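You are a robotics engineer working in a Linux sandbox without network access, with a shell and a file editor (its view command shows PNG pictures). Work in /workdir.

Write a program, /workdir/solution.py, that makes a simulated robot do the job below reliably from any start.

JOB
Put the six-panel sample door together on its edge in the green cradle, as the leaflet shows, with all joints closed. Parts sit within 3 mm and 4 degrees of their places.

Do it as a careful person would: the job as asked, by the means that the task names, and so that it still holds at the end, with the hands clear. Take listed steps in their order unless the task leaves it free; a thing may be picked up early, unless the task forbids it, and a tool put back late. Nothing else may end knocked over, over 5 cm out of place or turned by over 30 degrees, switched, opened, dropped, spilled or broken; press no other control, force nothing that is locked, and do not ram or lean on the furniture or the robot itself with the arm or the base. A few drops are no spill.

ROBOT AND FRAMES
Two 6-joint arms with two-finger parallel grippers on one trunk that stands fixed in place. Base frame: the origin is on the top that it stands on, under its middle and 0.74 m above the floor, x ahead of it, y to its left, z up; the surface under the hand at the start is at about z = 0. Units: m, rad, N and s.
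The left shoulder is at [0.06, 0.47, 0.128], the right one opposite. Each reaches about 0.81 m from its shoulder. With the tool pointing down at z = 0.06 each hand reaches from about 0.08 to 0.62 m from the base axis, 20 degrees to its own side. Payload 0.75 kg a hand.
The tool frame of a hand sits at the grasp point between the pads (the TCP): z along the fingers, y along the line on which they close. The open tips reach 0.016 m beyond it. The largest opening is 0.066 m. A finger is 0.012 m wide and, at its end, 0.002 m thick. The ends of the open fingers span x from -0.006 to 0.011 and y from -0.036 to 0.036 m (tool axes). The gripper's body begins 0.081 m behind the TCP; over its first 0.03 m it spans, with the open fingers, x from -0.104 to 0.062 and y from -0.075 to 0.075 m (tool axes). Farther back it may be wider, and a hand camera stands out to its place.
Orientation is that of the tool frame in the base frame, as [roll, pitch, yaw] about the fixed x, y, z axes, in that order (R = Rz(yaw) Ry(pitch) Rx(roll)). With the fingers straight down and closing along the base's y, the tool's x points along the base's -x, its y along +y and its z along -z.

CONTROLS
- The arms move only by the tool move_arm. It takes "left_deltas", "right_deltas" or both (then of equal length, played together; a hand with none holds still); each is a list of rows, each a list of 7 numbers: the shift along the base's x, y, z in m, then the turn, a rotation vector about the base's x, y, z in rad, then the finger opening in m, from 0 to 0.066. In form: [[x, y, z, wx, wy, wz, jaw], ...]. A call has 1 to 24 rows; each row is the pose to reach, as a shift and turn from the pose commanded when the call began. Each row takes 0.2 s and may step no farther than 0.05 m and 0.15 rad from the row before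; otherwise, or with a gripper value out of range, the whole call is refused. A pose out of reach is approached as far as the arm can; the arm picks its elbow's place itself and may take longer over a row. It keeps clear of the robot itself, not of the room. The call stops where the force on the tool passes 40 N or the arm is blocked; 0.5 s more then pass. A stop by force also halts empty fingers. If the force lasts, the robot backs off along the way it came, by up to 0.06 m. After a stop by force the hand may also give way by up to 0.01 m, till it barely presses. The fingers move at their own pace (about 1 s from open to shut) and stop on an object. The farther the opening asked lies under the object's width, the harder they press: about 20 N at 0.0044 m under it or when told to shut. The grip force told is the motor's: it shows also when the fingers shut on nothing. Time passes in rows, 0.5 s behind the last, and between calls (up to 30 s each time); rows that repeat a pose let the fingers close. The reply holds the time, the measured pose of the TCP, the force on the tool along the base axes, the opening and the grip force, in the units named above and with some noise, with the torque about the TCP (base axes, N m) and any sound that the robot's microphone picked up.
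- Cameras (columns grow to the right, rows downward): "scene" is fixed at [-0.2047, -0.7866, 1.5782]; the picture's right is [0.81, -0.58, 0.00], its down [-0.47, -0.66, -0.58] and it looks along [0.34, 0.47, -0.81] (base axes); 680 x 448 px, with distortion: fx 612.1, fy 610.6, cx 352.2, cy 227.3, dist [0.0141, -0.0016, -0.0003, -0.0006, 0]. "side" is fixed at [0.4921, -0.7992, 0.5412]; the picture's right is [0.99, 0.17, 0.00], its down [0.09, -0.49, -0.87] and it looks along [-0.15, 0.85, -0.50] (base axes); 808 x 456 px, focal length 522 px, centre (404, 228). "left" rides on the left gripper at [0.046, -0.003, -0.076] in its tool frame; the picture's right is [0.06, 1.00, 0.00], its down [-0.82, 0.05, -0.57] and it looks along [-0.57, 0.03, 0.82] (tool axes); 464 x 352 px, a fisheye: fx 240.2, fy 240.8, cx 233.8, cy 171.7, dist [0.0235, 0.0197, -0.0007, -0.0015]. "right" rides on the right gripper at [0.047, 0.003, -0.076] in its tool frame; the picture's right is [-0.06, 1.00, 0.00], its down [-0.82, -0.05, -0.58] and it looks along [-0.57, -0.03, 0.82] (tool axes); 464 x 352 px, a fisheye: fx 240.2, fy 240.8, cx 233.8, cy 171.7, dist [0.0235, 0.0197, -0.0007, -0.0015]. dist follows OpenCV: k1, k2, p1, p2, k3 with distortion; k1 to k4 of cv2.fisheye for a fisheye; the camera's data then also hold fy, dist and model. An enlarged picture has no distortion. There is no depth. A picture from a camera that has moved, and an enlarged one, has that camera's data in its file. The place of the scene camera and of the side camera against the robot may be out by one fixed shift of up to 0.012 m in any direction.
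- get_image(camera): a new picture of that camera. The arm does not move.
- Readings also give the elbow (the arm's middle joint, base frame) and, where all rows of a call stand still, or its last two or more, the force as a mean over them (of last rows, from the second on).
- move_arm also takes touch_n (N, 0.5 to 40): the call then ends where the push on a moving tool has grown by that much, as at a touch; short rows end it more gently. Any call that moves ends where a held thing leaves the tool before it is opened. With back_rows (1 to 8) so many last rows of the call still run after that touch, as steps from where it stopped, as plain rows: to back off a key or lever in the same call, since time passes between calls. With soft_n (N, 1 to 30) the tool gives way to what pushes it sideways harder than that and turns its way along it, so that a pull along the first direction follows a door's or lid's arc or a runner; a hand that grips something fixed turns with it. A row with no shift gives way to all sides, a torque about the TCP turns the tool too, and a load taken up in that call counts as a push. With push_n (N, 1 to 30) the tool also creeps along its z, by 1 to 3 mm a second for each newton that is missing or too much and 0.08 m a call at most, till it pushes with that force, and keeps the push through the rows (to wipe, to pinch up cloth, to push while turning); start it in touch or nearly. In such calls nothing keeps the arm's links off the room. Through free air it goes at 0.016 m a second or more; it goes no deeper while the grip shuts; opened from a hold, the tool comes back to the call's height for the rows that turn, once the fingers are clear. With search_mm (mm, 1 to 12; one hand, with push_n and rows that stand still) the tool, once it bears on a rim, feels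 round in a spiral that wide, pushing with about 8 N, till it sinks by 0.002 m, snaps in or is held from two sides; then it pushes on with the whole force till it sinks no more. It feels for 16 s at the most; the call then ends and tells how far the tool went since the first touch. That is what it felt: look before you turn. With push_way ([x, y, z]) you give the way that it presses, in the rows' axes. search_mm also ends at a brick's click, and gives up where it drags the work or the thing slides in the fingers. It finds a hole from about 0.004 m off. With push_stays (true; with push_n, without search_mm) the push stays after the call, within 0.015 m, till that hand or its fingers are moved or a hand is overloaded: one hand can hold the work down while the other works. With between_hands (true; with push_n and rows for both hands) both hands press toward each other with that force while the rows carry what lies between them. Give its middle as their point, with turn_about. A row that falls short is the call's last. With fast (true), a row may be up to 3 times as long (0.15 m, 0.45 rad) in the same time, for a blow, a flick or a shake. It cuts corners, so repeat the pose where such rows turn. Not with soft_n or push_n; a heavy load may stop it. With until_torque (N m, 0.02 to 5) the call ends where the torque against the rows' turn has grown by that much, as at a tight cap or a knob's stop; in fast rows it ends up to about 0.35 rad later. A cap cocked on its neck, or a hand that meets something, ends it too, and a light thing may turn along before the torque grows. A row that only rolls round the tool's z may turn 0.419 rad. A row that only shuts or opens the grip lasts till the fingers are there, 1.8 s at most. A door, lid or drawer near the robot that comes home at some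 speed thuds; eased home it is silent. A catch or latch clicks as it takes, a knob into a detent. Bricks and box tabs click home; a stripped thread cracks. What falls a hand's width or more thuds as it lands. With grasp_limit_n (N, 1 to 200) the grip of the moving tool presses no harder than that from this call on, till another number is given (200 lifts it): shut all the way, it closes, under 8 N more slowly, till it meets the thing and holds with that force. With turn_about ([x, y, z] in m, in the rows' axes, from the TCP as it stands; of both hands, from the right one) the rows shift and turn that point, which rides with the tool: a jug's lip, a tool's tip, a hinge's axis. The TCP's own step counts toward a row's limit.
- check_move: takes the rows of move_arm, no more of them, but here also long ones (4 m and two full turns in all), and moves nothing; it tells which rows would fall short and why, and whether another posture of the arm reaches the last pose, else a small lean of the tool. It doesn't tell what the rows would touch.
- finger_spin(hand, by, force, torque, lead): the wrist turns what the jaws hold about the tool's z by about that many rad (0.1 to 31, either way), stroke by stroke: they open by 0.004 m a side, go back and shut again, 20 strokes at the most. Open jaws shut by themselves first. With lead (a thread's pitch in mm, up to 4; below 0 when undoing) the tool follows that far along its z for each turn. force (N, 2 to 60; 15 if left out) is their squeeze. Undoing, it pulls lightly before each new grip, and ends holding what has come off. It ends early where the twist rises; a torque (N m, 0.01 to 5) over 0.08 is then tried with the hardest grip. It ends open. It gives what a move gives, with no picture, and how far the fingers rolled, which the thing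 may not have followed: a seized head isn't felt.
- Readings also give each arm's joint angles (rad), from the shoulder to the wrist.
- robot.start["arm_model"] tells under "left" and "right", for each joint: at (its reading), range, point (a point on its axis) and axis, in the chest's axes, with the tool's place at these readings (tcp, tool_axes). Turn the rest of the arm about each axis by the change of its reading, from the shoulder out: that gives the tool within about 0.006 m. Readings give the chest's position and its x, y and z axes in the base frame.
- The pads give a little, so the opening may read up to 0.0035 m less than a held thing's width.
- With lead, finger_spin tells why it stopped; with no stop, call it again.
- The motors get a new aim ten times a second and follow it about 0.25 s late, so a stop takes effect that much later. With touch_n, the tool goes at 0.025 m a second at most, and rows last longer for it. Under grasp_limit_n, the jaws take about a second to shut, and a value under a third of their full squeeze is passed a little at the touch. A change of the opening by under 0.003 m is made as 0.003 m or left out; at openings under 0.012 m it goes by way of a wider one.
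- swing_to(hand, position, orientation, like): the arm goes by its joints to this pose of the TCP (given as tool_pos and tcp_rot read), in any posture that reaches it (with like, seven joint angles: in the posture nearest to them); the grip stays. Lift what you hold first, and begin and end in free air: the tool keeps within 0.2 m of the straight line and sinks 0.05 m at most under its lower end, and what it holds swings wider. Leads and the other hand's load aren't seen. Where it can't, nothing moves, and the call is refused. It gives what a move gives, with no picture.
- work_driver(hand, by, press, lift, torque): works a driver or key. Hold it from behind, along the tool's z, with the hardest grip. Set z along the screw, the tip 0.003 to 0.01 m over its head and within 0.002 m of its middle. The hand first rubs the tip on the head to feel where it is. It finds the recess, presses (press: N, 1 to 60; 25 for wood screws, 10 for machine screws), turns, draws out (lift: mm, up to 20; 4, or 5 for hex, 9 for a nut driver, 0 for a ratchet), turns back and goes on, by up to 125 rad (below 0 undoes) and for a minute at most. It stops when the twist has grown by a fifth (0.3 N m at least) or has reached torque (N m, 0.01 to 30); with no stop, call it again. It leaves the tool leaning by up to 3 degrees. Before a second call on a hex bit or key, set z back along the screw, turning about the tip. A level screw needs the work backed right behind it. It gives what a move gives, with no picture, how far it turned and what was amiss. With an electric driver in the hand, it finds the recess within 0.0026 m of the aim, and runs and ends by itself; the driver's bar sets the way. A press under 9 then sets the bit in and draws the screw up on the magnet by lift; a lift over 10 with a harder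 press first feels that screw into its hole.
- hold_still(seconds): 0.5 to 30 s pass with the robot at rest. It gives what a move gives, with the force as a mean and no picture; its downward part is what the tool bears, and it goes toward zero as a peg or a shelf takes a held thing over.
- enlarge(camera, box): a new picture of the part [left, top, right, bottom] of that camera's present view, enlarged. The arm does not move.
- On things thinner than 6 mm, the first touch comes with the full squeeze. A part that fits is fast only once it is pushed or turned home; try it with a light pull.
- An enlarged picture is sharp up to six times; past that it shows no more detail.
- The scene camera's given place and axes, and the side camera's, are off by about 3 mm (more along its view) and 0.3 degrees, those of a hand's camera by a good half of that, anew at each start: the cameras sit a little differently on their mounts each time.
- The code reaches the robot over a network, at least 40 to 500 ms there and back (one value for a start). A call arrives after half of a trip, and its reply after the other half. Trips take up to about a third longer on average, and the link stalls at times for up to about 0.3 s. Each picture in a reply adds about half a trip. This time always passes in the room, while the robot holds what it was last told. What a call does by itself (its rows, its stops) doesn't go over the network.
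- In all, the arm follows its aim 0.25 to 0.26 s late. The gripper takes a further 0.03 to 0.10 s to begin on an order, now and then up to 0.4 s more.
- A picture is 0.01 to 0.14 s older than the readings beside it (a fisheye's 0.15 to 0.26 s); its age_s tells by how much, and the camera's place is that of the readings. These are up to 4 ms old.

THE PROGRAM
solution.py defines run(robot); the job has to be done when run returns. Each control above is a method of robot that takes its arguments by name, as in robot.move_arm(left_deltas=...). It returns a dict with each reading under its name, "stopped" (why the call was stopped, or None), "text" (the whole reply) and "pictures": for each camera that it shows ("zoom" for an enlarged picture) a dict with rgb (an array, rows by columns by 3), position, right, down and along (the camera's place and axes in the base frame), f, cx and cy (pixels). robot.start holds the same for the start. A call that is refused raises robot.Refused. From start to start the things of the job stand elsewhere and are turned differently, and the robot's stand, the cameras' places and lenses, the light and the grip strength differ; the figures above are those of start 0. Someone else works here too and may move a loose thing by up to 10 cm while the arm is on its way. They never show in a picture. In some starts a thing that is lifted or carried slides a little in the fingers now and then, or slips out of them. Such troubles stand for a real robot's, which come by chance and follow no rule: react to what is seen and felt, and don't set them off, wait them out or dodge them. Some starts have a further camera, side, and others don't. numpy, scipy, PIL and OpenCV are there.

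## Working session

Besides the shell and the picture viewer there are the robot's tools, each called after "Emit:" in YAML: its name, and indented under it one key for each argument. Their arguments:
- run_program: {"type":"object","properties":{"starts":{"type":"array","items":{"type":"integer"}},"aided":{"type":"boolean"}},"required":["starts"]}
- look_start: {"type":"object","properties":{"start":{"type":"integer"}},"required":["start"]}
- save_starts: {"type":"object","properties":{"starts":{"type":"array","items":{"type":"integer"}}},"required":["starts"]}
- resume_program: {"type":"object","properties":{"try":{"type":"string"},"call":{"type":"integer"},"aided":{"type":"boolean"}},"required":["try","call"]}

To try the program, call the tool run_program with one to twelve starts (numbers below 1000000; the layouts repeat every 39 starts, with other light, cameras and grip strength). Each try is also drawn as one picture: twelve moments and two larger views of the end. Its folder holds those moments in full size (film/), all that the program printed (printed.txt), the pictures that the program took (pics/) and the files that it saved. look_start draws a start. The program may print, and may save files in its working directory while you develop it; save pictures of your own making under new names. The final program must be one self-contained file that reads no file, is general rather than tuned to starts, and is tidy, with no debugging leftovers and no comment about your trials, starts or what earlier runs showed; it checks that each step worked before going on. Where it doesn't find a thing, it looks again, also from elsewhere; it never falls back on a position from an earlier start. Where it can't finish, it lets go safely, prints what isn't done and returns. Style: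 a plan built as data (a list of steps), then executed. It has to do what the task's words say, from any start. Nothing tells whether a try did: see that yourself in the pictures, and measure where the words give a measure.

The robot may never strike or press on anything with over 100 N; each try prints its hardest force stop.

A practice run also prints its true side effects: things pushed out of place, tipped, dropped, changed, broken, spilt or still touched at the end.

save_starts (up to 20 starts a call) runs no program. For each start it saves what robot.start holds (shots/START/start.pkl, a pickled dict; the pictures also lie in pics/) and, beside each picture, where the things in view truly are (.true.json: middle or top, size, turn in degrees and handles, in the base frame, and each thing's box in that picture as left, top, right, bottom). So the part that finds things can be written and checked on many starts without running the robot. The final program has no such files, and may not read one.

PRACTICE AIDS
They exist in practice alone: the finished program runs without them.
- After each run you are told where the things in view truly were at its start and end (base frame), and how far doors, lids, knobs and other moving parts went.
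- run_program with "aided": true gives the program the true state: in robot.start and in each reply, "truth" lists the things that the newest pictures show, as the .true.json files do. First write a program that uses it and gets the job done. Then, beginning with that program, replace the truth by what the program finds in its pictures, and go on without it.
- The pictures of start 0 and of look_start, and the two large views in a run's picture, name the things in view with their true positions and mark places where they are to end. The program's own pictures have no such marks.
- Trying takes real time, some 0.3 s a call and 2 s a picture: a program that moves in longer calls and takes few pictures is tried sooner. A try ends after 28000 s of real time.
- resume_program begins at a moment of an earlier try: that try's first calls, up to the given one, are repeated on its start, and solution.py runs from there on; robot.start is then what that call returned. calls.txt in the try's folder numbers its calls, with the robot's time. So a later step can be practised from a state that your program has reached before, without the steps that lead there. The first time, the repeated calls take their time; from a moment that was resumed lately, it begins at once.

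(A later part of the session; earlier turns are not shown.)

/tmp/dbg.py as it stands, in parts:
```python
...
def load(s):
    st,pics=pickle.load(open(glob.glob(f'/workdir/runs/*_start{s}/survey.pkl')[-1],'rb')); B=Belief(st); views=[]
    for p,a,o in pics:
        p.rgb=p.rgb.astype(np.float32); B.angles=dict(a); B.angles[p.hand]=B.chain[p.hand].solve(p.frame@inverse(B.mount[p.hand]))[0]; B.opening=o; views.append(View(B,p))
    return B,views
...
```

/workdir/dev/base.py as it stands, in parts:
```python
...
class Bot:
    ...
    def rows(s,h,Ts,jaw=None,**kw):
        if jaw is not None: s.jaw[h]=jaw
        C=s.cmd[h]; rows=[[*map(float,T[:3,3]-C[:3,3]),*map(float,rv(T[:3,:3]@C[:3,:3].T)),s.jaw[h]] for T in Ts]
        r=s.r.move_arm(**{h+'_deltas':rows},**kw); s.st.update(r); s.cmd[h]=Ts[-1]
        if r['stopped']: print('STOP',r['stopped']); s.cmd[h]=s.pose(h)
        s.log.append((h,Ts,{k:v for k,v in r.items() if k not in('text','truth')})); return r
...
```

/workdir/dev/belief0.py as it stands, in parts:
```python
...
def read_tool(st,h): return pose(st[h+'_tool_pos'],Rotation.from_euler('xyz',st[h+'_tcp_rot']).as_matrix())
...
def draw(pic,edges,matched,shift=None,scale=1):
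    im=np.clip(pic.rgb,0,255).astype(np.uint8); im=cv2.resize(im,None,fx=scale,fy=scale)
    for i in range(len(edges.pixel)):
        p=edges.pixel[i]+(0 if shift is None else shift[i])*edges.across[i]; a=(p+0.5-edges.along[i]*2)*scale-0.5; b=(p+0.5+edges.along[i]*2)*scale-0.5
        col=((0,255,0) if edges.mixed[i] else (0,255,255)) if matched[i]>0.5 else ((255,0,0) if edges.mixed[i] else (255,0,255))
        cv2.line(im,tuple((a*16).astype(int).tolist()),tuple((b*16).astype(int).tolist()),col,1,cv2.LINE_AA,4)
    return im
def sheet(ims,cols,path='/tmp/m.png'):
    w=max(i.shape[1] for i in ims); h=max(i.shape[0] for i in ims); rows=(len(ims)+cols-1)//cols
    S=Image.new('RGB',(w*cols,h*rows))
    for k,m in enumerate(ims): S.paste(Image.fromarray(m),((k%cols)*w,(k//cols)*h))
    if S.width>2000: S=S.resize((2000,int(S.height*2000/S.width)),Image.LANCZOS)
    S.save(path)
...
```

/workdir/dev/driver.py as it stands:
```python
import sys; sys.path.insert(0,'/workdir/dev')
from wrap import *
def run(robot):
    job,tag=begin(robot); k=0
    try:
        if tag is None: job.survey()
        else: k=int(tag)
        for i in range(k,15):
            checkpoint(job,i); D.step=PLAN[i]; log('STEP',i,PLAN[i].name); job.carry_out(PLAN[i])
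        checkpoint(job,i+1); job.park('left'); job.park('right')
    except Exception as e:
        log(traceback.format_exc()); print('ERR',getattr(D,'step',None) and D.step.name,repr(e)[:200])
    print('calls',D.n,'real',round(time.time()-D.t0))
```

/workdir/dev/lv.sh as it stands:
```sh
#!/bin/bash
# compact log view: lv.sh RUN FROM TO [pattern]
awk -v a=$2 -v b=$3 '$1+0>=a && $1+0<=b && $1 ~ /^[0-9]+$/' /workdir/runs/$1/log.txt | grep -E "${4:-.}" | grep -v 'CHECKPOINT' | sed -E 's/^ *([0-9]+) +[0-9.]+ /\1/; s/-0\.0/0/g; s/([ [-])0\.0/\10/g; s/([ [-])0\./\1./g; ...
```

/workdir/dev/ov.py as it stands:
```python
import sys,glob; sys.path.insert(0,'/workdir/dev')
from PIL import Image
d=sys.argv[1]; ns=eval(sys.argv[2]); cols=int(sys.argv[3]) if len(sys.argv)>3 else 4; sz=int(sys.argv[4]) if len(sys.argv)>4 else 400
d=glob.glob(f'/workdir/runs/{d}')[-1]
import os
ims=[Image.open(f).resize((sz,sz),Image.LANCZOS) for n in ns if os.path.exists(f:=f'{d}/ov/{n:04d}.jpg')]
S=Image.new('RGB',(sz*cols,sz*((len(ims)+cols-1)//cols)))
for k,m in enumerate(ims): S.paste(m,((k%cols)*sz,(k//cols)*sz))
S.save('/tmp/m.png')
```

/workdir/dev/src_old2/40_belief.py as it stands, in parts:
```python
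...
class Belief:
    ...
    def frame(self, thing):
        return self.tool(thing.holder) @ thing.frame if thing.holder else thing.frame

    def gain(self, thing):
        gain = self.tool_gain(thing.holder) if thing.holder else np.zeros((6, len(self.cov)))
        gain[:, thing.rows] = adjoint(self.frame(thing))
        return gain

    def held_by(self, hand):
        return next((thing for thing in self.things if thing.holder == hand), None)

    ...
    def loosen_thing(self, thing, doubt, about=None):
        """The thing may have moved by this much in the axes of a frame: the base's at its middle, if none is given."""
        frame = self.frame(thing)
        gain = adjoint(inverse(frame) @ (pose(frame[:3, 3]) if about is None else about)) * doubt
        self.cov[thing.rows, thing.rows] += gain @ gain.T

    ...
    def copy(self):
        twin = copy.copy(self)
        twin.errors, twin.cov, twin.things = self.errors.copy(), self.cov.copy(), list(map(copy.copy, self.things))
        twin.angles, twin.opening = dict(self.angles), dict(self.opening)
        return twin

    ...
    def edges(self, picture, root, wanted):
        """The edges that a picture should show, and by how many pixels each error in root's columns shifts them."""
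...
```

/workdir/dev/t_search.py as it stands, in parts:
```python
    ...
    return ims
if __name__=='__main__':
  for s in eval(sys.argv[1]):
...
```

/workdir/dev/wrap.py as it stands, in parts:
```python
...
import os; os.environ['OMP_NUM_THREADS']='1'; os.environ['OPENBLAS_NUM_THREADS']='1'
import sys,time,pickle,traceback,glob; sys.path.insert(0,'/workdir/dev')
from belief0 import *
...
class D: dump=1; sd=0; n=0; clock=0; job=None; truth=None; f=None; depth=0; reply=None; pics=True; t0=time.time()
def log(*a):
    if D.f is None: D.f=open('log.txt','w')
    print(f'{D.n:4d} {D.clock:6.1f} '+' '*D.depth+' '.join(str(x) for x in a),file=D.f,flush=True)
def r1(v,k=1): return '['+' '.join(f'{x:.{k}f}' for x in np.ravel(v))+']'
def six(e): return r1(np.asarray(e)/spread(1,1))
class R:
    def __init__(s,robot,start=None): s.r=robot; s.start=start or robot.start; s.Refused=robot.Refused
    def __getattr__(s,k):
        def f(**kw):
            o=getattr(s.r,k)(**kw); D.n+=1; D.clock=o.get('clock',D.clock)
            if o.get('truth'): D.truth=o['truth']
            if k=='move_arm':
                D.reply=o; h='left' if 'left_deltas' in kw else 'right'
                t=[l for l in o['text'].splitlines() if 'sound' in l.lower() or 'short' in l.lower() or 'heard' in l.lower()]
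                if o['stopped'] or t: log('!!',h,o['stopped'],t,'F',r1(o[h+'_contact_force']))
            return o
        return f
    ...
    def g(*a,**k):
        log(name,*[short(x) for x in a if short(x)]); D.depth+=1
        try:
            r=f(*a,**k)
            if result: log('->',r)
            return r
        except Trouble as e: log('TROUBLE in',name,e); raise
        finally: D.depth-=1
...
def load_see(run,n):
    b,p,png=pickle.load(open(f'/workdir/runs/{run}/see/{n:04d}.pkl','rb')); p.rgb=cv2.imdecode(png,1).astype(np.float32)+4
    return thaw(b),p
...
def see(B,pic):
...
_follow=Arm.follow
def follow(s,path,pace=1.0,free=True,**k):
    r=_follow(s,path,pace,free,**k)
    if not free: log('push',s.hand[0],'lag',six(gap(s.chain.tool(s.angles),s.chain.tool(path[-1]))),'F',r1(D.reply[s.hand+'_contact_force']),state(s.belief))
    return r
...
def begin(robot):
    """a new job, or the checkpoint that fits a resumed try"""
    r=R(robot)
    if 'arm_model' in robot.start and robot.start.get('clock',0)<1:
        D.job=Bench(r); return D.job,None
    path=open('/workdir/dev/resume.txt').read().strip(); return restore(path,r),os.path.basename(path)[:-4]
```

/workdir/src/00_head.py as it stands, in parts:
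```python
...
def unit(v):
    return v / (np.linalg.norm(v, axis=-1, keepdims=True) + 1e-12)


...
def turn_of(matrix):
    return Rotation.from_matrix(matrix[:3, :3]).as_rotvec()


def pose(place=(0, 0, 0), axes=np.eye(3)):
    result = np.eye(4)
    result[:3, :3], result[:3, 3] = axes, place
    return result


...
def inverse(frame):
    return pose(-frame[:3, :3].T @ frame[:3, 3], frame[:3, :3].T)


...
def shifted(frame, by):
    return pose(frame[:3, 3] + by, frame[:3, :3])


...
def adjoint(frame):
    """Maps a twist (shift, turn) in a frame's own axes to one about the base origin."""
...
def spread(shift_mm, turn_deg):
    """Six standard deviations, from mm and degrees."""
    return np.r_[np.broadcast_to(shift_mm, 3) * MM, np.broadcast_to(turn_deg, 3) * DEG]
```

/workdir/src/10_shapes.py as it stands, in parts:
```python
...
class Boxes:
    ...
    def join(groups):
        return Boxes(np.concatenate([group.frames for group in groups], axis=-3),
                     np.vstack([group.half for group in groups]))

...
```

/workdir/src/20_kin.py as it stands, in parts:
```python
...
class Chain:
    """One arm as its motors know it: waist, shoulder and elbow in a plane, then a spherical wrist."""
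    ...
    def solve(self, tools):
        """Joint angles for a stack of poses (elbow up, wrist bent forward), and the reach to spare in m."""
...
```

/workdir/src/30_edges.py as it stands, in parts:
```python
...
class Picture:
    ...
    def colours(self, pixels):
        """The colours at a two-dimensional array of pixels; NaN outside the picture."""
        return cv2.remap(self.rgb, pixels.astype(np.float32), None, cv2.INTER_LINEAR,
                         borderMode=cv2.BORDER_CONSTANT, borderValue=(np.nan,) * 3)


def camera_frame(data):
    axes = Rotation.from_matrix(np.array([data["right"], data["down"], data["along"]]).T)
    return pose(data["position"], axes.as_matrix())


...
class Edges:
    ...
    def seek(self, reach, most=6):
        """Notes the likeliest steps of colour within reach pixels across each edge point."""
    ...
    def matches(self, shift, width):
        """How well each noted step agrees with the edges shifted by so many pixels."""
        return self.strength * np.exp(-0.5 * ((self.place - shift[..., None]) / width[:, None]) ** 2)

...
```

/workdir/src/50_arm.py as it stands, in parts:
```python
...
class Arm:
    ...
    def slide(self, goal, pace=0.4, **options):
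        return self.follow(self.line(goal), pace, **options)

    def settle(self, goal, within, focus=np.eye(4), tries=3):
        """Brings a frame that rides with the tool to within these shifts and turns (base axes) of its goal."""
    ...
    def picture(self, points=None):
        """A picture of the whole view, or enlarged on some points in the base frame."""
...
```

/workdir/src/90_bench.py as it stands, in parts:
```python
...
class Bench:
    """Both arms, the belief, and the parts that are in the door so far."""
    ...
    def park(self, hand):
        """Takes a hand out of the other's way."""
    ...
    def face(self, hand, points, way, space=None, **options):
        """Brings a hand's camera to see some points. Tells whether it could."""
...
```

```bash
cd /workdir; dev/lv.sh 016_start13 76 125 | cut -c1-125
```

```text
76 see l *stile:0 dT [1.1 .3] slip [0 0 0 0 0 0] off [2.0 -6.3 46.0 -.9 -.7 .2]
77 see r *stile:9 dT [.2 .1] slip [0 -.1 -.1 .5 -.1 -.3] off [1.2 -5.9 46.6 -.1 -.6 .3]
79 see l *stile:0 dT [.2 0] slip [0 0 0 0 0 0] off [-2.4 -.4 31.4 .2 .3 .1]
80 see r *stile:9 dT [.5 0] slip [0 0 0 .4 .1 -.2] off [-3.3 -.7 32.0 .5 .3 0]
80stroke [21, 18] aim [0 0]
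83settle 3 1.9 [-.5 3.4 7.0 .3 -.5 0] -> [1.1 -.5 -1.3 .3 .4 -.2]
84push r lag [.8 -.6 2.5 .1 -.1 -.2] F [.8 1.3 .6] off [.5 .9 13.5 .1 .1 -.2]
85see l *stile:7 dT [.1 0] slip [-.3 -.1 -1.4 .5 -1.3 .1] off [1.4 1.3 15.6 .5 1.4 -.5]
86see r *stile:9 dT [.3 .1] slip [-.1 -.1 0 .3 -.1 -.5] off [.5 .7 16.2 .9 1.5 -.3]
86stroked [.2 1.9 21.6 0 0 10.9]
86stroke [21, 18] aim [-.4 -.6]
87push r lag [1.2 -2.8 -1.4 -.3 .1 -.1] F [-2.8 -3.3 .7] off [2.4 .7 25.3 -.1 -.3 -.1]
88see l *stile:8 dT [.1 0] slip [0 0 0 -.1 -.4 .1] off [2.3 .8 25.4 -.2 .1 -.2]
89see r *stile:9 dT [.2 .1] slip [0 0 .1 .2 -.1 -.6] off [1.7 0 25.9 .1 .2 .1]
92settle 3 1.7 [.6 -2.0 .9 .2 -.1 .1] -> [-1.2 -.5 -1.1 -.2 -.1 0]
93push r lag [.3 1.4 7.0 .5 .2 -.3] F [-1.6 -1.6 5.7] off [-1.9 -.2 18.1 -.2 .6 -.3]
94see l *stile:8 dT [.1 0] slip [-.3 -.1 -.6 .3 2.0 .3] off [-1.8 .1 18.4 -.1 -1.5 -.6]
95see r *stile:9 dT [.4 0] slip [0 0 .4 .2 -.1 -.2] off [-2.5 -.8 18.8 -.1 -1.3 -.7]
95stroked [-2.1 1.5 14.3 -2.2 -3.1 23.4]
95stroke [21, 18] aim [.6 -.8]
96push r lag [-1.1 .1 -5.5 -.4 .6 -.3] F [3.7 3.0 .3] off [.5 -1.9 21.3 -.6 -.4 -.2]
97see l *stile:8 dT [.1 0] slip [-.3 -.1 -.2 0 .3 .3] off [.3 -1.7 21.6 -.7 -.7 -.5]
98see r *stile:9 dT [.3 0] slip [.3 0 .4 .1 -.2 -.4] off [-.6 -2.1 21.9 -.6 -.5 -.3]
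101settle 3 2.1 [-1.5 1.1 -3.1 -.5 .6 -.3] -> [-1.2 -.1 -2.1 -.3 .7 -.1]
102push r lag [1.8 1.6 5.6 .7 -.5 .1] F [.6 1.0 -.6] off [-1.1 1.1 16.7 .5 .7 .1]
103see l *stile:8 dT [0 0] slip [-.3 -.1 0 .1 .3 .2] off [-1.4 1.4 16.8 .5 .5 -.2]
104see r *stile:9 dT [.2 0] slip [.3 0 .2 .1 -.1 -.4] off [-2.2 .8 16.6 .6 .6 0]
104stroked [-2.4 1.0 18.7 -2.4 .9 14.5]
104stroke [21, 18] aim [1.0 -1.4]
105push r lag [-.1 .2 -3.2 0 -.1 .4] F [.1 .3 -.5] off [.8 -1.5 23.7 .1 0 .4]
106see l *stile:8 dT [0 0] slip [.4 .1 .2 -.5 -.2 .1] off [1.1 -1.7 23.3 -.5 .3 .6]
107see r *stile:9 dT [.2 0] slip [-.4 0 -.3 .3 .1 -.1] off [0 -2.1 24.3 -.3 .2 .4]
110settle 3 1.7 [-.8 1.1 -.7 .2 .3 .4] -> [.8 -.9 -.7 -.3 .2 -.1]
111push r lag [3.1 .9 7.9 .6 -.6 -.3] F [1.9 1.1 1.0] off [0 1.9 19.0 .6 .6 -.3]
112see l *stile:7 dT [.1 0] slip [-.2 0 -.6 -.2 .3 .2] off [.2 1.9 19.7 .4 .3 -.3]
113see r *stile:9 dT [.3 .1] slip [.2 0 .4 .2 -.1 -.2] off [-.4 1.3 19.9 .4 .5 -.3]
113stroked [-.5 2.3 21.6 -.6 .4 18.2]
113stroke [21, 18] aim [.8 -1.8]
114push r lag [2.3 .6 -.2 .3 -.2 0] F [.4 .2 -.1] off [.2 .6 26.9 .2 .3 0]
115see l *stile:8 dT [0 0] slip [.1 0 .2 -.2 .2 .3] off [.1 .7 26.5 -.2 .1 -.2]
116see r *stile:9 dT [.1 0] slip [0 0 0 .2 -.1 -.4] off [-.8 0 27.4 0 .2 0]
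119settle 3 1.0 [1.8 1.6 2.4 .2 0 0] -> [.6 -.1 .1 .1 .3 -.2]
120push r lag [1.5 1.1 6.7 .6 -.3 -.5] F [.3 .3 1.0] off [-.4 -.1 17.8 .3 .6 -.5]
121see l *stile:8 dT [0 0] slip [-.2 -.1 -.3 .1 2.5 .2] off [-.4 .1 17.7 .2 -2.0 -.7]
122see r *stile:9 dT [.3 0] slip [-.1 0 .3 .2 -.1 -.2] off [-.9 -.6 17.8 .4 -1.8 -.6]
122stroked [-.3 1.6 11.5 -.5 -2.6 24.2]
122stroke [21, 18] aim [1.0 -1.8]
123push r lag [.5 1.0 -1.3 0 .1 -.5] F [2.9 2.8 -.5] off [-.1 -1.2 25.5 -.1 0 -.5]
124see l *stile:8 dT [0 0] slip [-.4 0 -.1 -.2 1.3 .3] off [-.4 -1.1 25.5 -.5 -1.3 -.6]
125see r *stile:9 dT [.2 0] slip [.2 .1 .3 .3 -.1 -.2] off [-1.4 -1.5 25.8 -.3 -1.2 -.7]
```

```bash
cd /workdir; python dev/ov.py 016_start13 "[76,85,86,94,95,121]" 3 520
```

```text
(no output)
```

View /tmp/m.png

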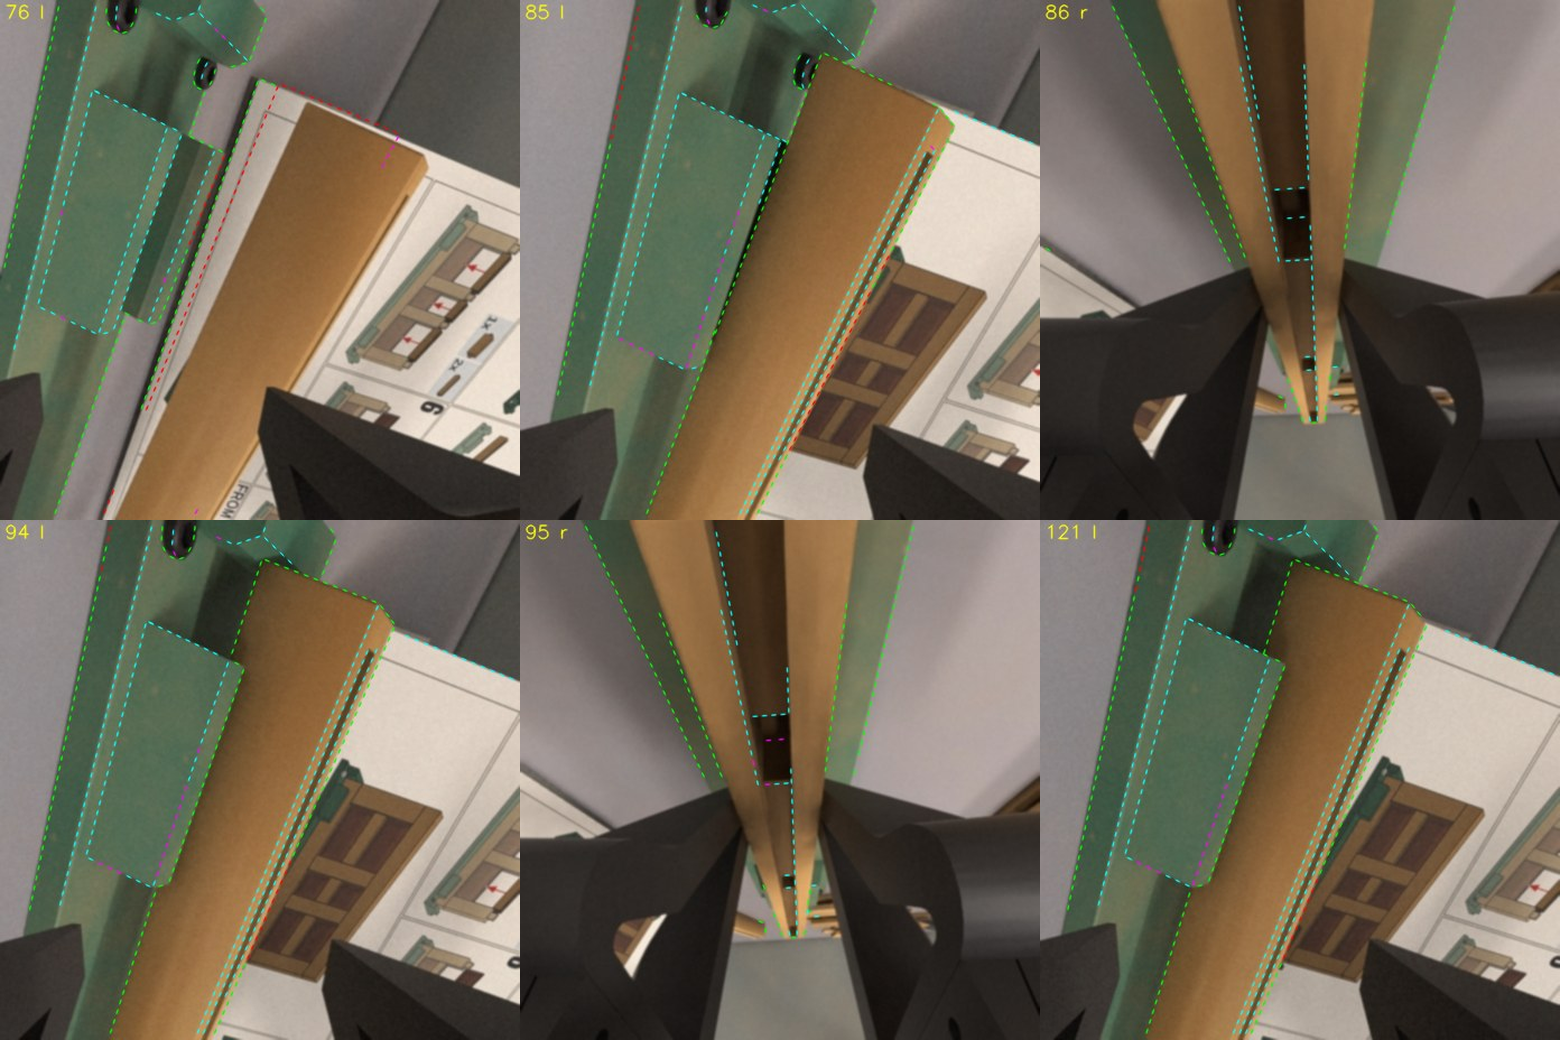

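```bash
cd /workdir; dev/lv.sh 016_start13 68 76 | cut -c1-125; cat > dev/t_see.py <<'E'
import sys; sys.path.insert(0,'/workdir/dev')
from wrap import *
def rel(B,t):
    cr=[x for x in B.things if x.kind=='cradle'][0]
    F=inverse(cr.frame)@B.frame(t); J=adjoint(inverse(pose(B.frame(t)[:3,3],cr.frame[:3,:3])))@(B.gain(t)-B.gain(cr))
    e=min((gap(F,S) for S in HALF_TURNS),key=lambda e:np.linalg.norm(e[3:]))
    return six(e)+' sd '+six(np.sqrt(np.diag(J@B.cov@J.T)))
if __name__=='__main__':
  ims=[]
  for n in eval(sys.argv[2]):
    B,p=load_see(sys.argv[1],n); t=[t for t in B.things if t.holder][0]
    print(n,p.hand,'before',rel(B,t)); root=np.eye(len(B.cov))
    E,_=B.edges(p,root,range(len(B.things))); ims.append(draw(p,E,np.ones(len(E.body))))
    B.see(p); print('      after ',rel(B,t))
  sheet(ims,4)
E
python dev/t_see.py 016_start13 "[76,77,79,80,85,86,88,89,94,95,97,98]"
```

```text
68 jaw r 0 -> 19.4 F 32.6
68 let_go left
69 jaw l 44 -> 43.8 F 0
70 push l lag [-1.1 .7 4.2 -.3 -.3 -.2] F [.2 -.2 -1.6] 
71 see r *stile:9 dT [.1 .1] slip [.8 -.3 -1.1 -1.3 .4 .8] 
72approach
74 see r *stile:9 dT [.9 .1] slip [0 .1 -.6 -.1 -.1 0] off [2.0 -6.3 46.0 -.9 -.7 .2]
76 see l *stile:0 dT [1.1 .3] slip [0 0 0 0 0 0] off [2.0 -6.3 46.0 -.9 -.7 .2]
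76 left before [2.0 -6.3 74.0 -0.9 -0.7 0.2] sd [0.8 0.3 0.4 0.7 0.3 0.2]
      after  [2.0 -6.3 74.0 -0.9 -0.7 0.2] sd [0.8 0.3 0.4 0.7 0.3 0.2]
77 right before [1.1 -5.9 74.4 -0.8 -0.7 0.3] sd [0.8 0.3 0.4 0.7 0.3 0.2]
      after  [1.2 -5.9 74.6 -0.1 -0.6 0.3] sd [0.7 0.3 0.3 0.6 0.2 0.2]
79 left before [-2.4 -0.4 59.4 0.2 0.3 0.1] sd [0.7 0.4 0.4 0.6 0.2 0.2]
      after  [-2.4 -0.4 59.4 0.2 0.3 0.1] sd [0.7 0.4 0.4 0.6 0.2 0.2]
80 right before [-3.4 -0.7 59.6 0.1 0.3 0.0] sd [0.7 0.4 0.4 0.6 0.2 0.2]
      after  [-3.3 -0.7 60.1 0.5 0.3 0.1] sd [0.7 0.3 0.3 0.5 0.2 0.1]
85 left before [0.5 0.9 41.5 0.1 0.1 -0.2] sd [1.0 0.4 1.0 0.6 2.5 0.4]
      after  [1.4 1.3 43.6 0.5 1.4 -0.5] sd [0.1 0.4 0.4 0.5 0.2 0.3]
86 right before [0.5 0.8 44.1 0.4 1.5 -0.6] sd [0.2 0.4 0.4 0.5 0.2 0.3]
      after  [0.5 0.7 44.2 0.8 1.5 -0.3] sd [0.1 0.2 0.2 0.4 0.1 0.1]
88 left before [2.4 0.7 53.3 -0.1 -0.3 -0.1] sd [0.8 0.5 1.0 0.6 2.5 0.4]
      after  [2.3 0.8 53.4 -0.2 0.1 -0.2] sd [0.1 0.4 0.4 0.4 0.2 0.3]
89 right before [1.6 0.0 53.7 -0.3 0.1 -0.3] sd [0.1 0.4 0.4 0.4 0.2 0.3]
      after  [1.7 -0.0 53.9 0.0 0.1 0.1] sd [0.1 0.2 0.2 0.4 0.1 0.1]
94 left before [-1.9 -0.2 46.1 -0.2 0.6 -0.3] sd [0.8 0.4 1.0 0.5 2.5 0.4]
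      after  [-1.8 0.1 46.4 -0.1 -1.5 -0.6] sd [0.1 0.4 0.4 0.4 0.1 0.3]
95 right before [-2.5 -0.5 47.0 -0.3 -1.4 -0.7] sd [0.2 0.4 0.4 0.4 0.1 0.3]
      after  [-2.5 -0.8 46.8 -0.1 -1.3 -0.7] sd [0.1 0.2 0.2 0.4 0.1 0.1]
97 left before [0.5 -1.9 49.3 -0.6 -0.4 -0.2] sd [0.8 0.4 1.0 0.5 2.5 0.4]
      after  [0.3 -1.7 49.6 -0.7 -0.7 -0.5] sd [0.1 0.3 0.4 0.4 0.1 0.3]
98 right before [-0.7 -2.0 50.0 -0.9 -0.7 -0.6] sd [0.2 0.4 0.4 0.4 0.1 0.3]
      after  [-0.6 -2.1 49.9 -0.6 -0.5 -0.3] sd [0.1 0.2 0.2 0.4 0.1 0.1]
```

```bash
cd /workdir; python - <<'E'
s=open('dev/wrap.py').read()
s=s.replace("""            if o.get('truth'): D.truth=o['truth']
""","""            if o.get('truth'): D.truth=o['truth']
            record('call',D.n,k,kw,{a:b for a,b in o.items() if a not in('pictures','truth')},{c:{a:b for a,b in p.items() if a!='rgb'} for c,p in o.get('pictures',{}).items()})
""")
s=s.replace("class R:","""def record(*a):
    with open('rec.pkl','ab') as f: pickle.dump(a,f)
def records(run):
    out=[]
    with open(f'/workdir/runs/{run}/rec.pkl','rb') as f:
        while True:
            try: out.append(pickle.load(f))
            except EOFError: return out
class R:""")
s=s.replace("    r=_follow(s,path,pace,free,**k)\n","""    q0=s.angles; c0=s.chain.solve(s.command)[0]; sag=s.sag
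    r=_follow(s,path,pace,free,**k)
    record('follow',D.n,s.hand,q0,c0,np.array(path[-2:]),s.chain.solve(s.command)[0],s.angles,sag,pace,free,getattr(s.belief.held_by(s.hand),'kind',None),r)
""")
s=s.replace("        D.job=Bench(r); return","        record('start',{a:b for a,b in robot.start.items() if a!='pictures'},{c:{a:b for a,b in p.items() if a!='rgb'} for c,p in robot.start['pictures'].items()})\n        D.job=Bench(r); return")
open('dev/wrap.py','w').write(s)
E
cp solution.py dev/driver.py; cat > solution.py <<'E'
import sys; sys.path.insert(0,'/workdir/dev')
from wrap import *
def run(robot):
    job,tag=begin(robot); B=job.belief; D.pics=False
    for hand in HANDS: job.arms[hand].picture(); job.arms[hand].robot.hold_still(seconds=0.5)
    job.park('right'); job.park('left')
    for hand in HANDS:
        arm=job.arms[hand]
        for p,w in SURVEY[hand][:3]:
            job.face(hand,np.array([[*p,0]]),[*w,-1],within=8,far=(.28,.36)); arm.picture(); arm.picture()
            arm.slide(shifted(arm.tool,0.01*EZ)); arm.picture(); arm.robot.hold_still(seconds=1); arm.picture()
        job.park(hand)
E
```

```text
(no output)
```

Emit:
run_program:
  starts: [13]

```text
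start 13: the program ran to its end; ended at 63 s after 50 calls; force stops 0; side effects: none; picture: runs/017_start13/film.png
truly, at the start (base frame, m): door stile middle [0.239, 0.024, 0.01], turned -93.0 degrees; door stile middle [0.318, 0.046, 0.01], turned -86.0 degrees; end rail middle [0.332, 0.288, 0.01], turned -85.0 degrees; middle rail middle [0.247, 0.427, 0.01], turned -93.0 degrees; middle rail middle [0.316, 0.364, 0.01], turned -84.0 degrees; end rail middle [0.273, 0.495, 0.01], turned -99.0 degrees; long muntin middle [0.641, 0.465, 0.012], turned 80.0 degrees; short muntin middle [0.585, 0.35, 0.012], turned -47.0 degrees; long muntin middle [0.481, 0.382, 0.012], turned 106.0 degrees; large door panel middle [0.3, -0.296, 0.042], turned -56.0 degrees; small door panel middle [0.22, -0.35, 0.042], turned -56.0 degrees; large door panel middle [0.26, -0.323, 0.042], turned -56.0 degrees; large door panel middle [0.58, -0.304, 0.042], turned -74.0 degrees; small door panel middle [0.626, -0.291, 0.042], turned -74.0 degrees; large door panel middle [0.534, -0.317, 0.042], turned -74.0 degrees; panel rest middle [0.26, -0.323, 0.01], turned -56.0 degrees
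truly, at the end (base frame, m): door stile middle [0.239, 0.024, 0.01], turned -93.0 degrees; door stile middle [0.318, 0.046, 0.01], turned -86.0 degrees; end rail middle [0.332, 0.288, 0.01], turned -85.0 degrees; middle rail middle [0.247, 0.427, 0.01], turned -93.0 degrees; middle rail middle [0.316, 0.364, 0.01], turned -84.0 degrees; end rail middle [0.273, 0.495, 0.01], turned -99.0 degrees; long muntin middle [0.641, 0.465, 0.012], turned 80.0 degrees; short muntin middle [0.585, 0.35, 0.012], turned -47.0 degrees; long muntin middle [0.481, 0.382, 0.012], turned 106.0 degrees; large door panel middle [0.3, -0.296, 0.042], turned -56.0 degrees; small door panel middle [0.22, -0.35, 0.042], turned -56.0 degrees; large door panel middle [0.26, -0.323, 0.042], turned -56.0 degrees; large door panel middle [0.58, -0.304, 0.042], turned -74.0 degrees; small door panel middle [0.626, -0.291, 0.042], turned -74.0 degrees; large door panel middle [0.534, -0.317, 0.042], turned -74.0 degrees; panel rest middle [0.26, -0.323, 0.01], turned -56.0 degrees
```

```bash
cd /workdir; cp dev/driver.py solution.py; python - <<'E'
import sys; sys.path.insert(0,'/workdir/dev')
from wrap import *
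R=records('017_start13'); st,pics=R[0][1:]
M={h:inverse(read_tool(st,h))@camera_frame(pics[h]) for h in HANDS}
last={h:read_tool(st,h) for h in HANDS}
k=0
for r in R[1:]:
    if r[0]!='call': continue
    _,n,name,kw,o,p=r
    if name=='enlarge' and n<30:
        h=kw['camera']; T=camera_frame(p['zoom'])@inverse(M[h]); has=h+'_tool_pos' in o
        print(n,h,'pic-last',r1(np.r_[(inverse(last[h])@T)[:3,3]*1e3,turn_of(inverse(last[h])@T)*1e3]), has and r1(gap(read_tool(o,h),last[h])*1e3))
    elif name!='enlarge':
        if name=='hold_still' and n<30: print(n,'still',*[r1(gap(read_tool(o,h),last[h])*1e3) for h in HANDS])
        last={h:read_tool(o,h) for h in HANDS}
print(list(o)); print(o['text'][:700])
E
```

```text
1 left pic-last [0.0 -0.0 0.0 -0.0 -0.0 0.0] False
2 still [-0.2 0.2 0.1 2.0 1.0 -0.0] [0.5 0.2 -0.1 2.0 -2.0 1.0]
3 right pic-last [0.0 0.1 0.1 0.5 -0.4 1.2] False
4 still [0.1 -0.1 0.1 0.0 0.0 0.0] [-0.1 0.0 -0.1 0.0 0.0 0.0]
8 left pic-last [-0.4 -0.6 -0.5 2.1 -1.5 -0.2] False
9 left pic-last [-0.5 -0.6 -0.5 2.1 -1.6 -0.1] False
11 left pic-last [-0.1 -0.2 -0.6 2.8 -0.8 -1.0] False
12 still [0.1 -0.2 0.9 -1.8 -0.9 -0.0] [-0.2 -0.1 0.0 0.0 2.0 -0.0]
13 left pic-last [-0.0 -0.2 -0.5 2.0 -0.6 -0.6] False
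15 left pic-last [-0.1 -0.7 -0.4 1.2 -2.4 -0.4] False
16 left pic-last [0.0 -0.7 -0.4 1.1 -2.4 -0.5] False
18 left pic-last [-0.1 -0.8 -0.5 1.2 -2.4 -0.7] False
19 still [0.2 -0.1 0.6 -1.3 -1.8 0.2] [-0.1 0.0 0.0 0.0 0.0 0.0]
20 left pic-last [-0.1 -0.8 -0.4 1.9 -2.9 -0.7] False
22 left pic-last [0.0 -0.8 -0.1 1.8 -2.2 0.8] False
23 left pic-last [0.1 -0.8 -0.0 2.0 -2.2 0.7] False
25 left pic-last [-0.1 -1.0 -0.3 2.5 -1.3 -0.3] False
26 still [0.2 -0.1 0.5 -0.4 -0.9 0.2] [0.0 0.0 0.0 0.0 0.0 0.0]
27 left pic-last [-0.2 -1.0 -0.3 1.9 -1.9 -0.2] False
['stopped', 'text', 'clock', 'left_tool_pos', 'left_tcp_rot', 'left_contact_force', 'left_torque', 'left_gripper_width', 'left_finger_force', 'left_joint angles', 'left_elbow', 'right_tool_pos', 'right_tcp_rot', 'right_contact_force', 'right_torque', 'right_gripper_width', 'right_finger_force', 'right_joint angles', 'right_elbow', "right joints allow a turn about the tool's z of", 'chest position', 'chest axes']
clock: 62.6
left_tool_pos: [0.3589, 0.3914, 0.2024]
left_tcp_rot: [-3.138, 0.0, -3.14]
left_contact_force: [0.9, 0.1, -0.5]
left_torque: [-0.02, 0.05, 0.03]
left_gripper_width: 0.0661
left_finger_force: 0.0
left_joint angles: [0.255, -0.161, 0.0, 1.838, 0.003, 1.464, 0.257]
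left_elbow: [0.0698, 0.4673, 0.4342]
right_tool_pos: [0.3596, -0.3875, 0.2038]
right_tcp_rot: [3.138, 0.0, 3.14]
right_contact_force: [1.0, 0.4, 0.6]
right_torque: [0.02, 0.03, -0.02]
right_gripper_width: 0.0661
right_finger_force: 0.0
right_joint angles: [0.265, -0.157, 0.0, 1.829, 0.003, 1.468, 0.267]
right_elbow: [0.0721, -0.4671, 0.4341]
right joints allow a turn about the tool's z of: [2.793, -3.316]
chest position: 
```

```bash
cd /workdir; python - <<'E'
import sys; sys.path.insert(0,'/workdir/dev')
from wrap import *
R=records('017_start13'); st,pics=R[0][1:]
M={h:inverse(read_tool(st,h))@camera_frame(pics[h]) for h in HANDS}; C={h:Chain(st,h) for h in HANDS}
last=st
for r in R[1:]:
    if r[0]!='call': continue
    _,n,name,kw,o,p=r
    if name=='enlarge':
        h=kw['camera']; T=camera_frame(p['zoom'])@inverse(M[h]); q=np.array(last[h+'_joint angles'])[JOINTS]; Tr=read_tool(last,h)
        if prev!='enlarge': print(n,h[0],'base pic-read',r1(gap(T,Tr)*1e3),'q pic-read',r1((C[h].solve(T)[0]-C[h].solve(Tr)[0])*1e3),'read-q',r1((C[h].solve(Tr)[0]-q)*1e3,0),r1(q,1))
    else: last=o
    prev=name
E
```

```text
Traceback (most recent call last):
  File "<stdin>", line 11, in <module>
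NameError: name 'prev' is not defined
```

```bash
cd /workdir; python - <<'E'
import sys; sys.path.insert(0,'/workdir/dev')
from wrap import *
R=records('017_start13'); st,pics=R[0][1:]
M={h:inverse(read_tool(st,h))@camera_frame(pics[h]) for h in HANDS}; C={h:Chain(st,h) for h in HANDS}
last=st; prev=None
for r in R[1:]:
    if r[0]!='call': continue
    _,n,name,kw,o,p=r
    if name=='enlarge':
        h=kw['camera']; T=camera_frame(p['zoom'])@inverse(M[h]); q=np.array(last[h+'_joint angles'])[JOINTS]; Tr=read_tool(last,h)
        if prev!='enlarge': print(n,h[0],'pic-read',r1(gap(T,Tr)*1e3),'read-q',r1((C[h].solve(Tr)[0]-q)*1e3,0),'pic-q',r1((C[h].solve(T)[0]-q)*1e3,0),r1(q,1))
    else: last=o
    prev=name
E
```

```text
1 l pic-read [0.0 -0.0 0.0 0.0 -0.0 -0.0] read-q [-1414 -2 1 -4 -2 -1406] pic-q [-1414 -2 1 -4 -2 -1406] [0.7 0.1 1.4 0.0 1.6 0.7]
3 r pic-read [-0.0 0.1 -0.1 -0.5 -0.5 -1.2] read-q [-2 -2 1 -0 -1 -0] pic-q [-1 -1 1 -1 -1 1] [0.9 0.3 1.2 0.0 1.7 0.9]
8 l pic-read [-0.5 -0.4 0.6 -2.2 1.1 -0.8] read-q [-1832 -0 -0 115 1 303] pic-q [-1832 -1 -1 113 1 304] [0.9 0.0 1.8 -0.1 0.9 -0.2]
11 l pic-read [-0.3 0.0 0.6 -2.1 2.2 -0.2] read-q [-1832 1 1 99 -2 318] pic-q [-1831 -1 0 95 -0 320] [0.9 0.0 1.8 -0.0 0.9 -0.2]
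13 l pic-read [-0.3 0.0 0.4 -1.4 1.5 -0.3] read-q [-1832 -0 0 98 -1 320] pic-q [-1831 -1 0 95 -0 322] [0.9 0.0 1.8 -0.0 0.9 -0.2]
15 l pic-read [-0.4 0.7 0.3 -0.1 2.7 -0.0] read-q [-1505 2 -1 -275 0 3807] pic-q [-1503 0 -0 -277 3 3808] [0.8 0.3 1.3 0.1 1.5 -1.9]
18 l pic-read [-0.5 0.7 0.4 -0.1 2.8 0.2] read-q [-1504 -1 -1 -276 1 3807] pic-q [-1503 -2 -0 -278 3 3808] [0.8 0.3 1.3 0.1 1.5 -1.9]
20 l pic-read [-0.5 0.7 0.3 0.3 3.5 0.1] read-q [-1504 1 0 -275 -0 3807] pic-q [-1503 -0 0 -278 3 3808] [0.8 0.3 1.3 0.1 1.5 -1.9]
22 l pic-read [-0.6 0.4 0.3 -1.5 2.5 -0.6] read-q [-1477 0 1 -557 1 2560] pic-q [-1476 -2 2 -559 2 2562] [0.7 -0.1 1.8 0.3 1.6 -1.3]
25 l pic-read [-0.8 0.4 0.5 -0.1 2.8 0.1] read-q [-1476 -1 -0 -569 -1 2543] pic-q [-1475 -3 1 -571 2 2543] [0.7 -0.1 1.8 0.3 1.6 -1.3]
27 l pic-read [-0.8 0.3 0.6 -0.9 2.5 0.2] read-q [-1476 1 0 -569 -0 2543] pic-q [-1475 -1 1 -571 2 2543] [0.7 -0.1 1.8 0.3 1.6 -1.3]
30 r pic-read [0.4 0.6 0.5 2.4 -0.3 -2.3] read-q [0 -0 1 0 -1 0] pic-q [1 0 -1 0 -2 3] [0.9 0.1 1.7 0.0 0.9 0.5]
33 r pic-read [0.3 0.4 0.5 2.4 1.3 -1.0] read-q [1 -1 1 -2 -0 2] pic-q [0 -0 -1 1 0 1] [0.9 0.1 1.7 0.0 0.9 0.5]
35 r pic-read [0.3 0.2 0.3 1.6 0.1 -0.9] read-q [1 -0 1 -1 -0 2] pic-q [0 0 0 0 -1 2] [0.9 0.1 1.7 0.0 0.9 0.5]
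37 r pic-read [-0.1 -1.0 -0.2 -0.9 0.4 -3.2] read-q [-0 1 -1 -1 2 1] pic-q [-2 -2 3 -2 0 2] [0.6 0.3 1.4 0.5 1.4 1.9]
40 r pic-read [-0.6 -0.4 -0.2 -2.0 0.3 -1.2] read-q [-1 -1 2 1 1 1] pic-q [-0 -3 5 -1 1 3] [0.6 0.3 1.4 0.5 1.5 1.9]
42 r pic-read [-0.5 -0.5 -0.3 -1.2 0.5 -0.8] read-q [1 -0 -0 -0 -0 2] pic-q [1 -2 3 -1 -1 3] [0.6 0.3 1.4 0.5 1.5 1.9]
44 r pic-read [-0.6 -1.0 0.3 -2.4 0.0 -0.1] read-q [0 -1 0 0 1 2] pic-q [-1 -3 2 -2 2 2] [0.3 -0.0 1.8 0.2 1.7 1.9]
47 r pic-read [-0.7 -0.5 0.3 -0.5 -0.5 -0.3] read-q [0 0 0 -2 2 2] pic-q [-0 -3 3 -2 2 2] [0.3 -0.0 1.7 0.2 1.7 1.9]
49 r pic-read [-0.9 -0.7 0.1 -1.8 0.3 -0.1] read-q [-1 -1 0 -1 1 1] pic-q [-1 -4 3 -2 2 1] [0.3 -0.0 1.7 0.2 1.7 1.9]
```

```bash
cd /workdir; cat > dev/calib.py <<'E'
# plane offsets of the shapes and the edge finder's bias, with all poses marginalised
import sys; sys.path.insert(0,'/workdir/dev')
from wrap import *
from collections import defaultdict
keys={}; H=np.zeros((400,400)); g=np.zeros(400); cnt=np.zeros(400)
def key(kind,pl):
    n=np.abs(pl[:3]).copy()
    if kind in('stile','cradle','rest'): n[2]=pl[2]
    if kind=='end rail': n[0]=pl[0]
    return keys.setdefault((kind,)+tuple(np.round(n,1)+0.0)+(round(-pl[3]*1e3,1),),len(keys))
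for k in ('bright px','bright px crease','f scale'): keys[(k,)]=len(keys)
files=sorted(sum([glob.glob(f'/workdir/runs/{r}/see/*.pkl') for r in sys.argv[1].split(',')],[]))[::int(sys.argv[2])]
for f in files:
    B,p=load_see(f.split('/')[-3],int(f[-8:-4])); B.see(p)
    for t in B.things: B.loosen_thing(t,spread(1,.6))
    root=np.linalg.cholesky(B.cov+1e-13*np.eye(len(B.cov))); want=[i for i,t in enumerate(B.things) if t.kind!='leaflet']
    E,gain=B.edges(p,root,want)
    if len(gain)<20: continue
    E.seek(np.full(len(gain),6.)); u,_,m=settle(E,gain,np.zeros(len(gain)),np.zeros(len(root)),(2,1.5,1.5))
    match=E.matches(gain@u,E.blur*2); share=match/(match.sum(1,keepdims=True)+.05); m=share.sum(1); aim=(share*E.place).sum(1)/(m+1e-9)
    _,e=np.unique(E.edge,return_inverse=True); w=m/np.maximum(1,np.bincount(e,m)[e]/3)/E.blur**2
    for b in np.unique(E.body):
        if m[E.body==b].mean()<.6: w[E.body==b]=0
    A=np.zeros((len(gain),400))
    for eid in np.unique(E.edge):
        t=B.things[eid//1000]; s=t.shape.sides[eid%1000]; d=unit(np.diff(t.shape.edges[eid%1000],axis=0)[0]); c=E.edge==eid
        M=np.linalg.inv(np.vstack([s[:,:3],d])); R=B.frame(t)[:3,:3]
        for j in(0,1): A[c,key(t.kind,s[j])]+=E.rows[c,:3]@(R@M[:,j])*MM*(E.points[c,2]>TABLE_TOP+1e-4)
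    col=p.colours(np.stack([E.pixel+(aim[:,None]+s*3)*E.across for s in(-1,1)],1)).mean(2); con=np.nan_to_num(np.tanh(np.log(col[:,1]/col[:,0])))
    A[:,0]=con*E.mixed; A[:,1]=con*~E.mixed; A[:,2]=((E.pixel-p.centre)*E.across).sum(1)*1e-3
    P=np.linalg.inv(np.eye(len(root))+gain.T*w@gain); C=A.T*w@gain
    H+=A.T*w@A-C@P@C.T; g+=A.T@(w*aim)-C@P@(gain.T@(w*aim)); cnt+=(np.abs(A).T@w>0)
n=len(keys); S=np.linalg.inv(H[:n,:n]+np.eye(n)/.5**2); x=S@g[:n]; last=None
for k,i in sorted(keys.items()):
    if S[i,i]**.5<.12 or i<3:
        if k[0]!=last: print('\n'+k[0],end=': '); last=k[0]
        print(' '.join(f'{v:g}' for v in k[1:4]).replace('0.','.'),k[4:] and f'@{k[4]:g}' or '',f'{x[i]:+.2f}',end=' | ')
E
time python dev/calib.py 016_start0,016_start3,016_start13 1
```

```text
bright px:   -0.64 | 
bright px crease:   -0.17 | 
cradle: 0 0 -1 @-12 -1.29 | 0 0 1 @12 +0.87 | 0 0 1 @15 +1.41 | 0 0 1 @30 +1.12 | 0 0 1 @33 +1.09 | 0 .9 .4 @0.4 +0.49 | 0 1 0 @-10.4 +0.17 | 0 1 0 @20 +0.04 | 0 1 0 @35 +0.05 | 0 1 .3 @30.4 +0.44 | .4 .9 0 @-96.4 +0.16 | .4 .9 0 @-46.6 +0.26 | .4 .9 0 @54.9 +0.09 | .4 .9 0 @104.8 +0.14 | .9 0 .5 @-164 +0.83 | .9 .4 0 @-188.8 +0.25 | .9 .4 0 @-168.2 +0.24 | .9 .4 0 @176.5 -0.08 | .9 .4 0 @197.1 -0.14 | 1 0 0 @-200.4 +0.19 | 1 0 0 @-120 +0.35 | 1 0 0 @180 -0.40 | 1 0 0 @215 -0.50 | 
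end rail: -1 0 0 @11 -0.78 | -1 0 0 @18 +0.05 | -.7 0 .7 @65.2 -0.36 | -.7 .7 0 @8.6 -0.01 | -.6 .6 .6 @53.9 +0.14 | 0 0 1 @63 -0.08 | 0 0 1 @83 +0.23 | 0 .7 .7 @-42.3 -0.10 | 0 .7 .7 @59.5 +0.10 | 0 1 0 @-3.4 +0.06 | 0 1 0 @3 -0.21 | 0 1 0 @3.4 -0.34 | 0 1 0 @10 -0.10 | .6 .6 .6 @-29.2 +0.16 | .6 .6 .6 @53.9 +0.03 | .7 0 .7 @65.2 +0.08 | .7 .7 0 @8.6 +0.07 | 1 0 0 @10.5 +0.06 | 1 0 0 @11 -0.14 | 1 0 0 @18 -0.15 | 
f scale:   -0.04 | 
large panel: 0 0 1 @32 +0.21 | 0 .7 .7 @23.7 +0.58 | 0 .9 .4 @12.2 +0.37 | 0 1 0 @2.9 +0.13 | 0 1 0 @7 +0.02 | .4 .9 0 @23.2 +0.13 | .6 .6 .6 @52.3 +0.19 | .7 0 .7 @63 +0.60 | .7 .7 0 @42.4 +0.24 | 1 0 0 @58.5 +0.01 | 
long muntin: 0 0 1 @5.3 -0.06 | 0 0 1 @12 +0.06 | 0 .7 .7 @4.6 -0.04 | 0 1 0 @-3.4 +0.01 | 0 1 0 @3 +0.14 | 0 1 0 @3.4 -0.12 | 0 1 0 @10 +0.02 | .6 .6 .6 @36.2 +0.19 | .7 0 .7 @43.5 +0.02 | .7 .7 0 @-34.2 +0.20 | .7 .7 0 @41.9 +0.06 | 1 0 0 @51.5 -0.23 | 1 0 0 @58 -0.08 | 
middle rail: 0 0 1 @63 -0.01 | 0 0 1 @83 +0.25 | 0 .7 .7 @-42.3 -0.02 | 0 .7 .7 @59.5 +0.27 | 0 1 0 @-3.4 +0.02 | 0 1 0 @3 -0.00 | 0 1 0 @3.4 -0.11 | 0 1 0 @10 -0.08 | .6 .6 .6 @-30.2 -0.08 | .6 .6 .6 @52.9 +0.13 | .7 0 .7 @64 +0.23 | .7 .7 0 @7.4 +0.06 | 1 0 0 @8.5 +0.13 | 1 0 0 @9.3 -0.22 | 1 0 0 @16 -0.04 | 
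rest: 0 0 -1 @-10 -0.16 | 0 0 1 @10 +0.16 | 0 0 1 @19 +0.38 | 0 1 0 @-51.4 -0.12 | 0 1 0 @-35.7 -0.07 | 0 1 0 @-3.4 -0.18 | 0 1 0 @12.3 -0.09 | 0 1 0 @44.6 -0.05 | 0 1 0 @60.3 +0.09 | 0 1 0 @68 -0.06 | 1 0 0 @68 +0.04 | 
small panel: 0 0 1 @32 +0.06 | 0 .7 .7 @23.7 +0.17 | 0 .9 .4 @12.2 +0.80 | 0 1 0 @2.9 +0.18 | 0 1 0 @7 -0.04 | .4 .9 0 @13.2 -0.02 | .6 .6 .6 @38.5 +0.03 | .7 0 .7 @46 +0.12 | .7 .7 0 @25.5 +0.15 | 1 0 0 @34.5 -0.00 | 
stile: 0 0 -1 @16 -0.16 | 0 0 1 @8.5 -0.20 | 0 0 1 @16 -0.08 | 0 1 0 @-3.4 +0.01 | 0 1 0 @3.4 +0.18 | 0 1 0 @10 +0.02 | 1 0 0 @-54 +0.30 | 1 0 0 @34 +0.75 | 1 0 0 @54 -0.01 | 1 0 0 @200 -0.05 | 
real	0m44.438s
user	0m42.230s
sys	0m0.502s
```

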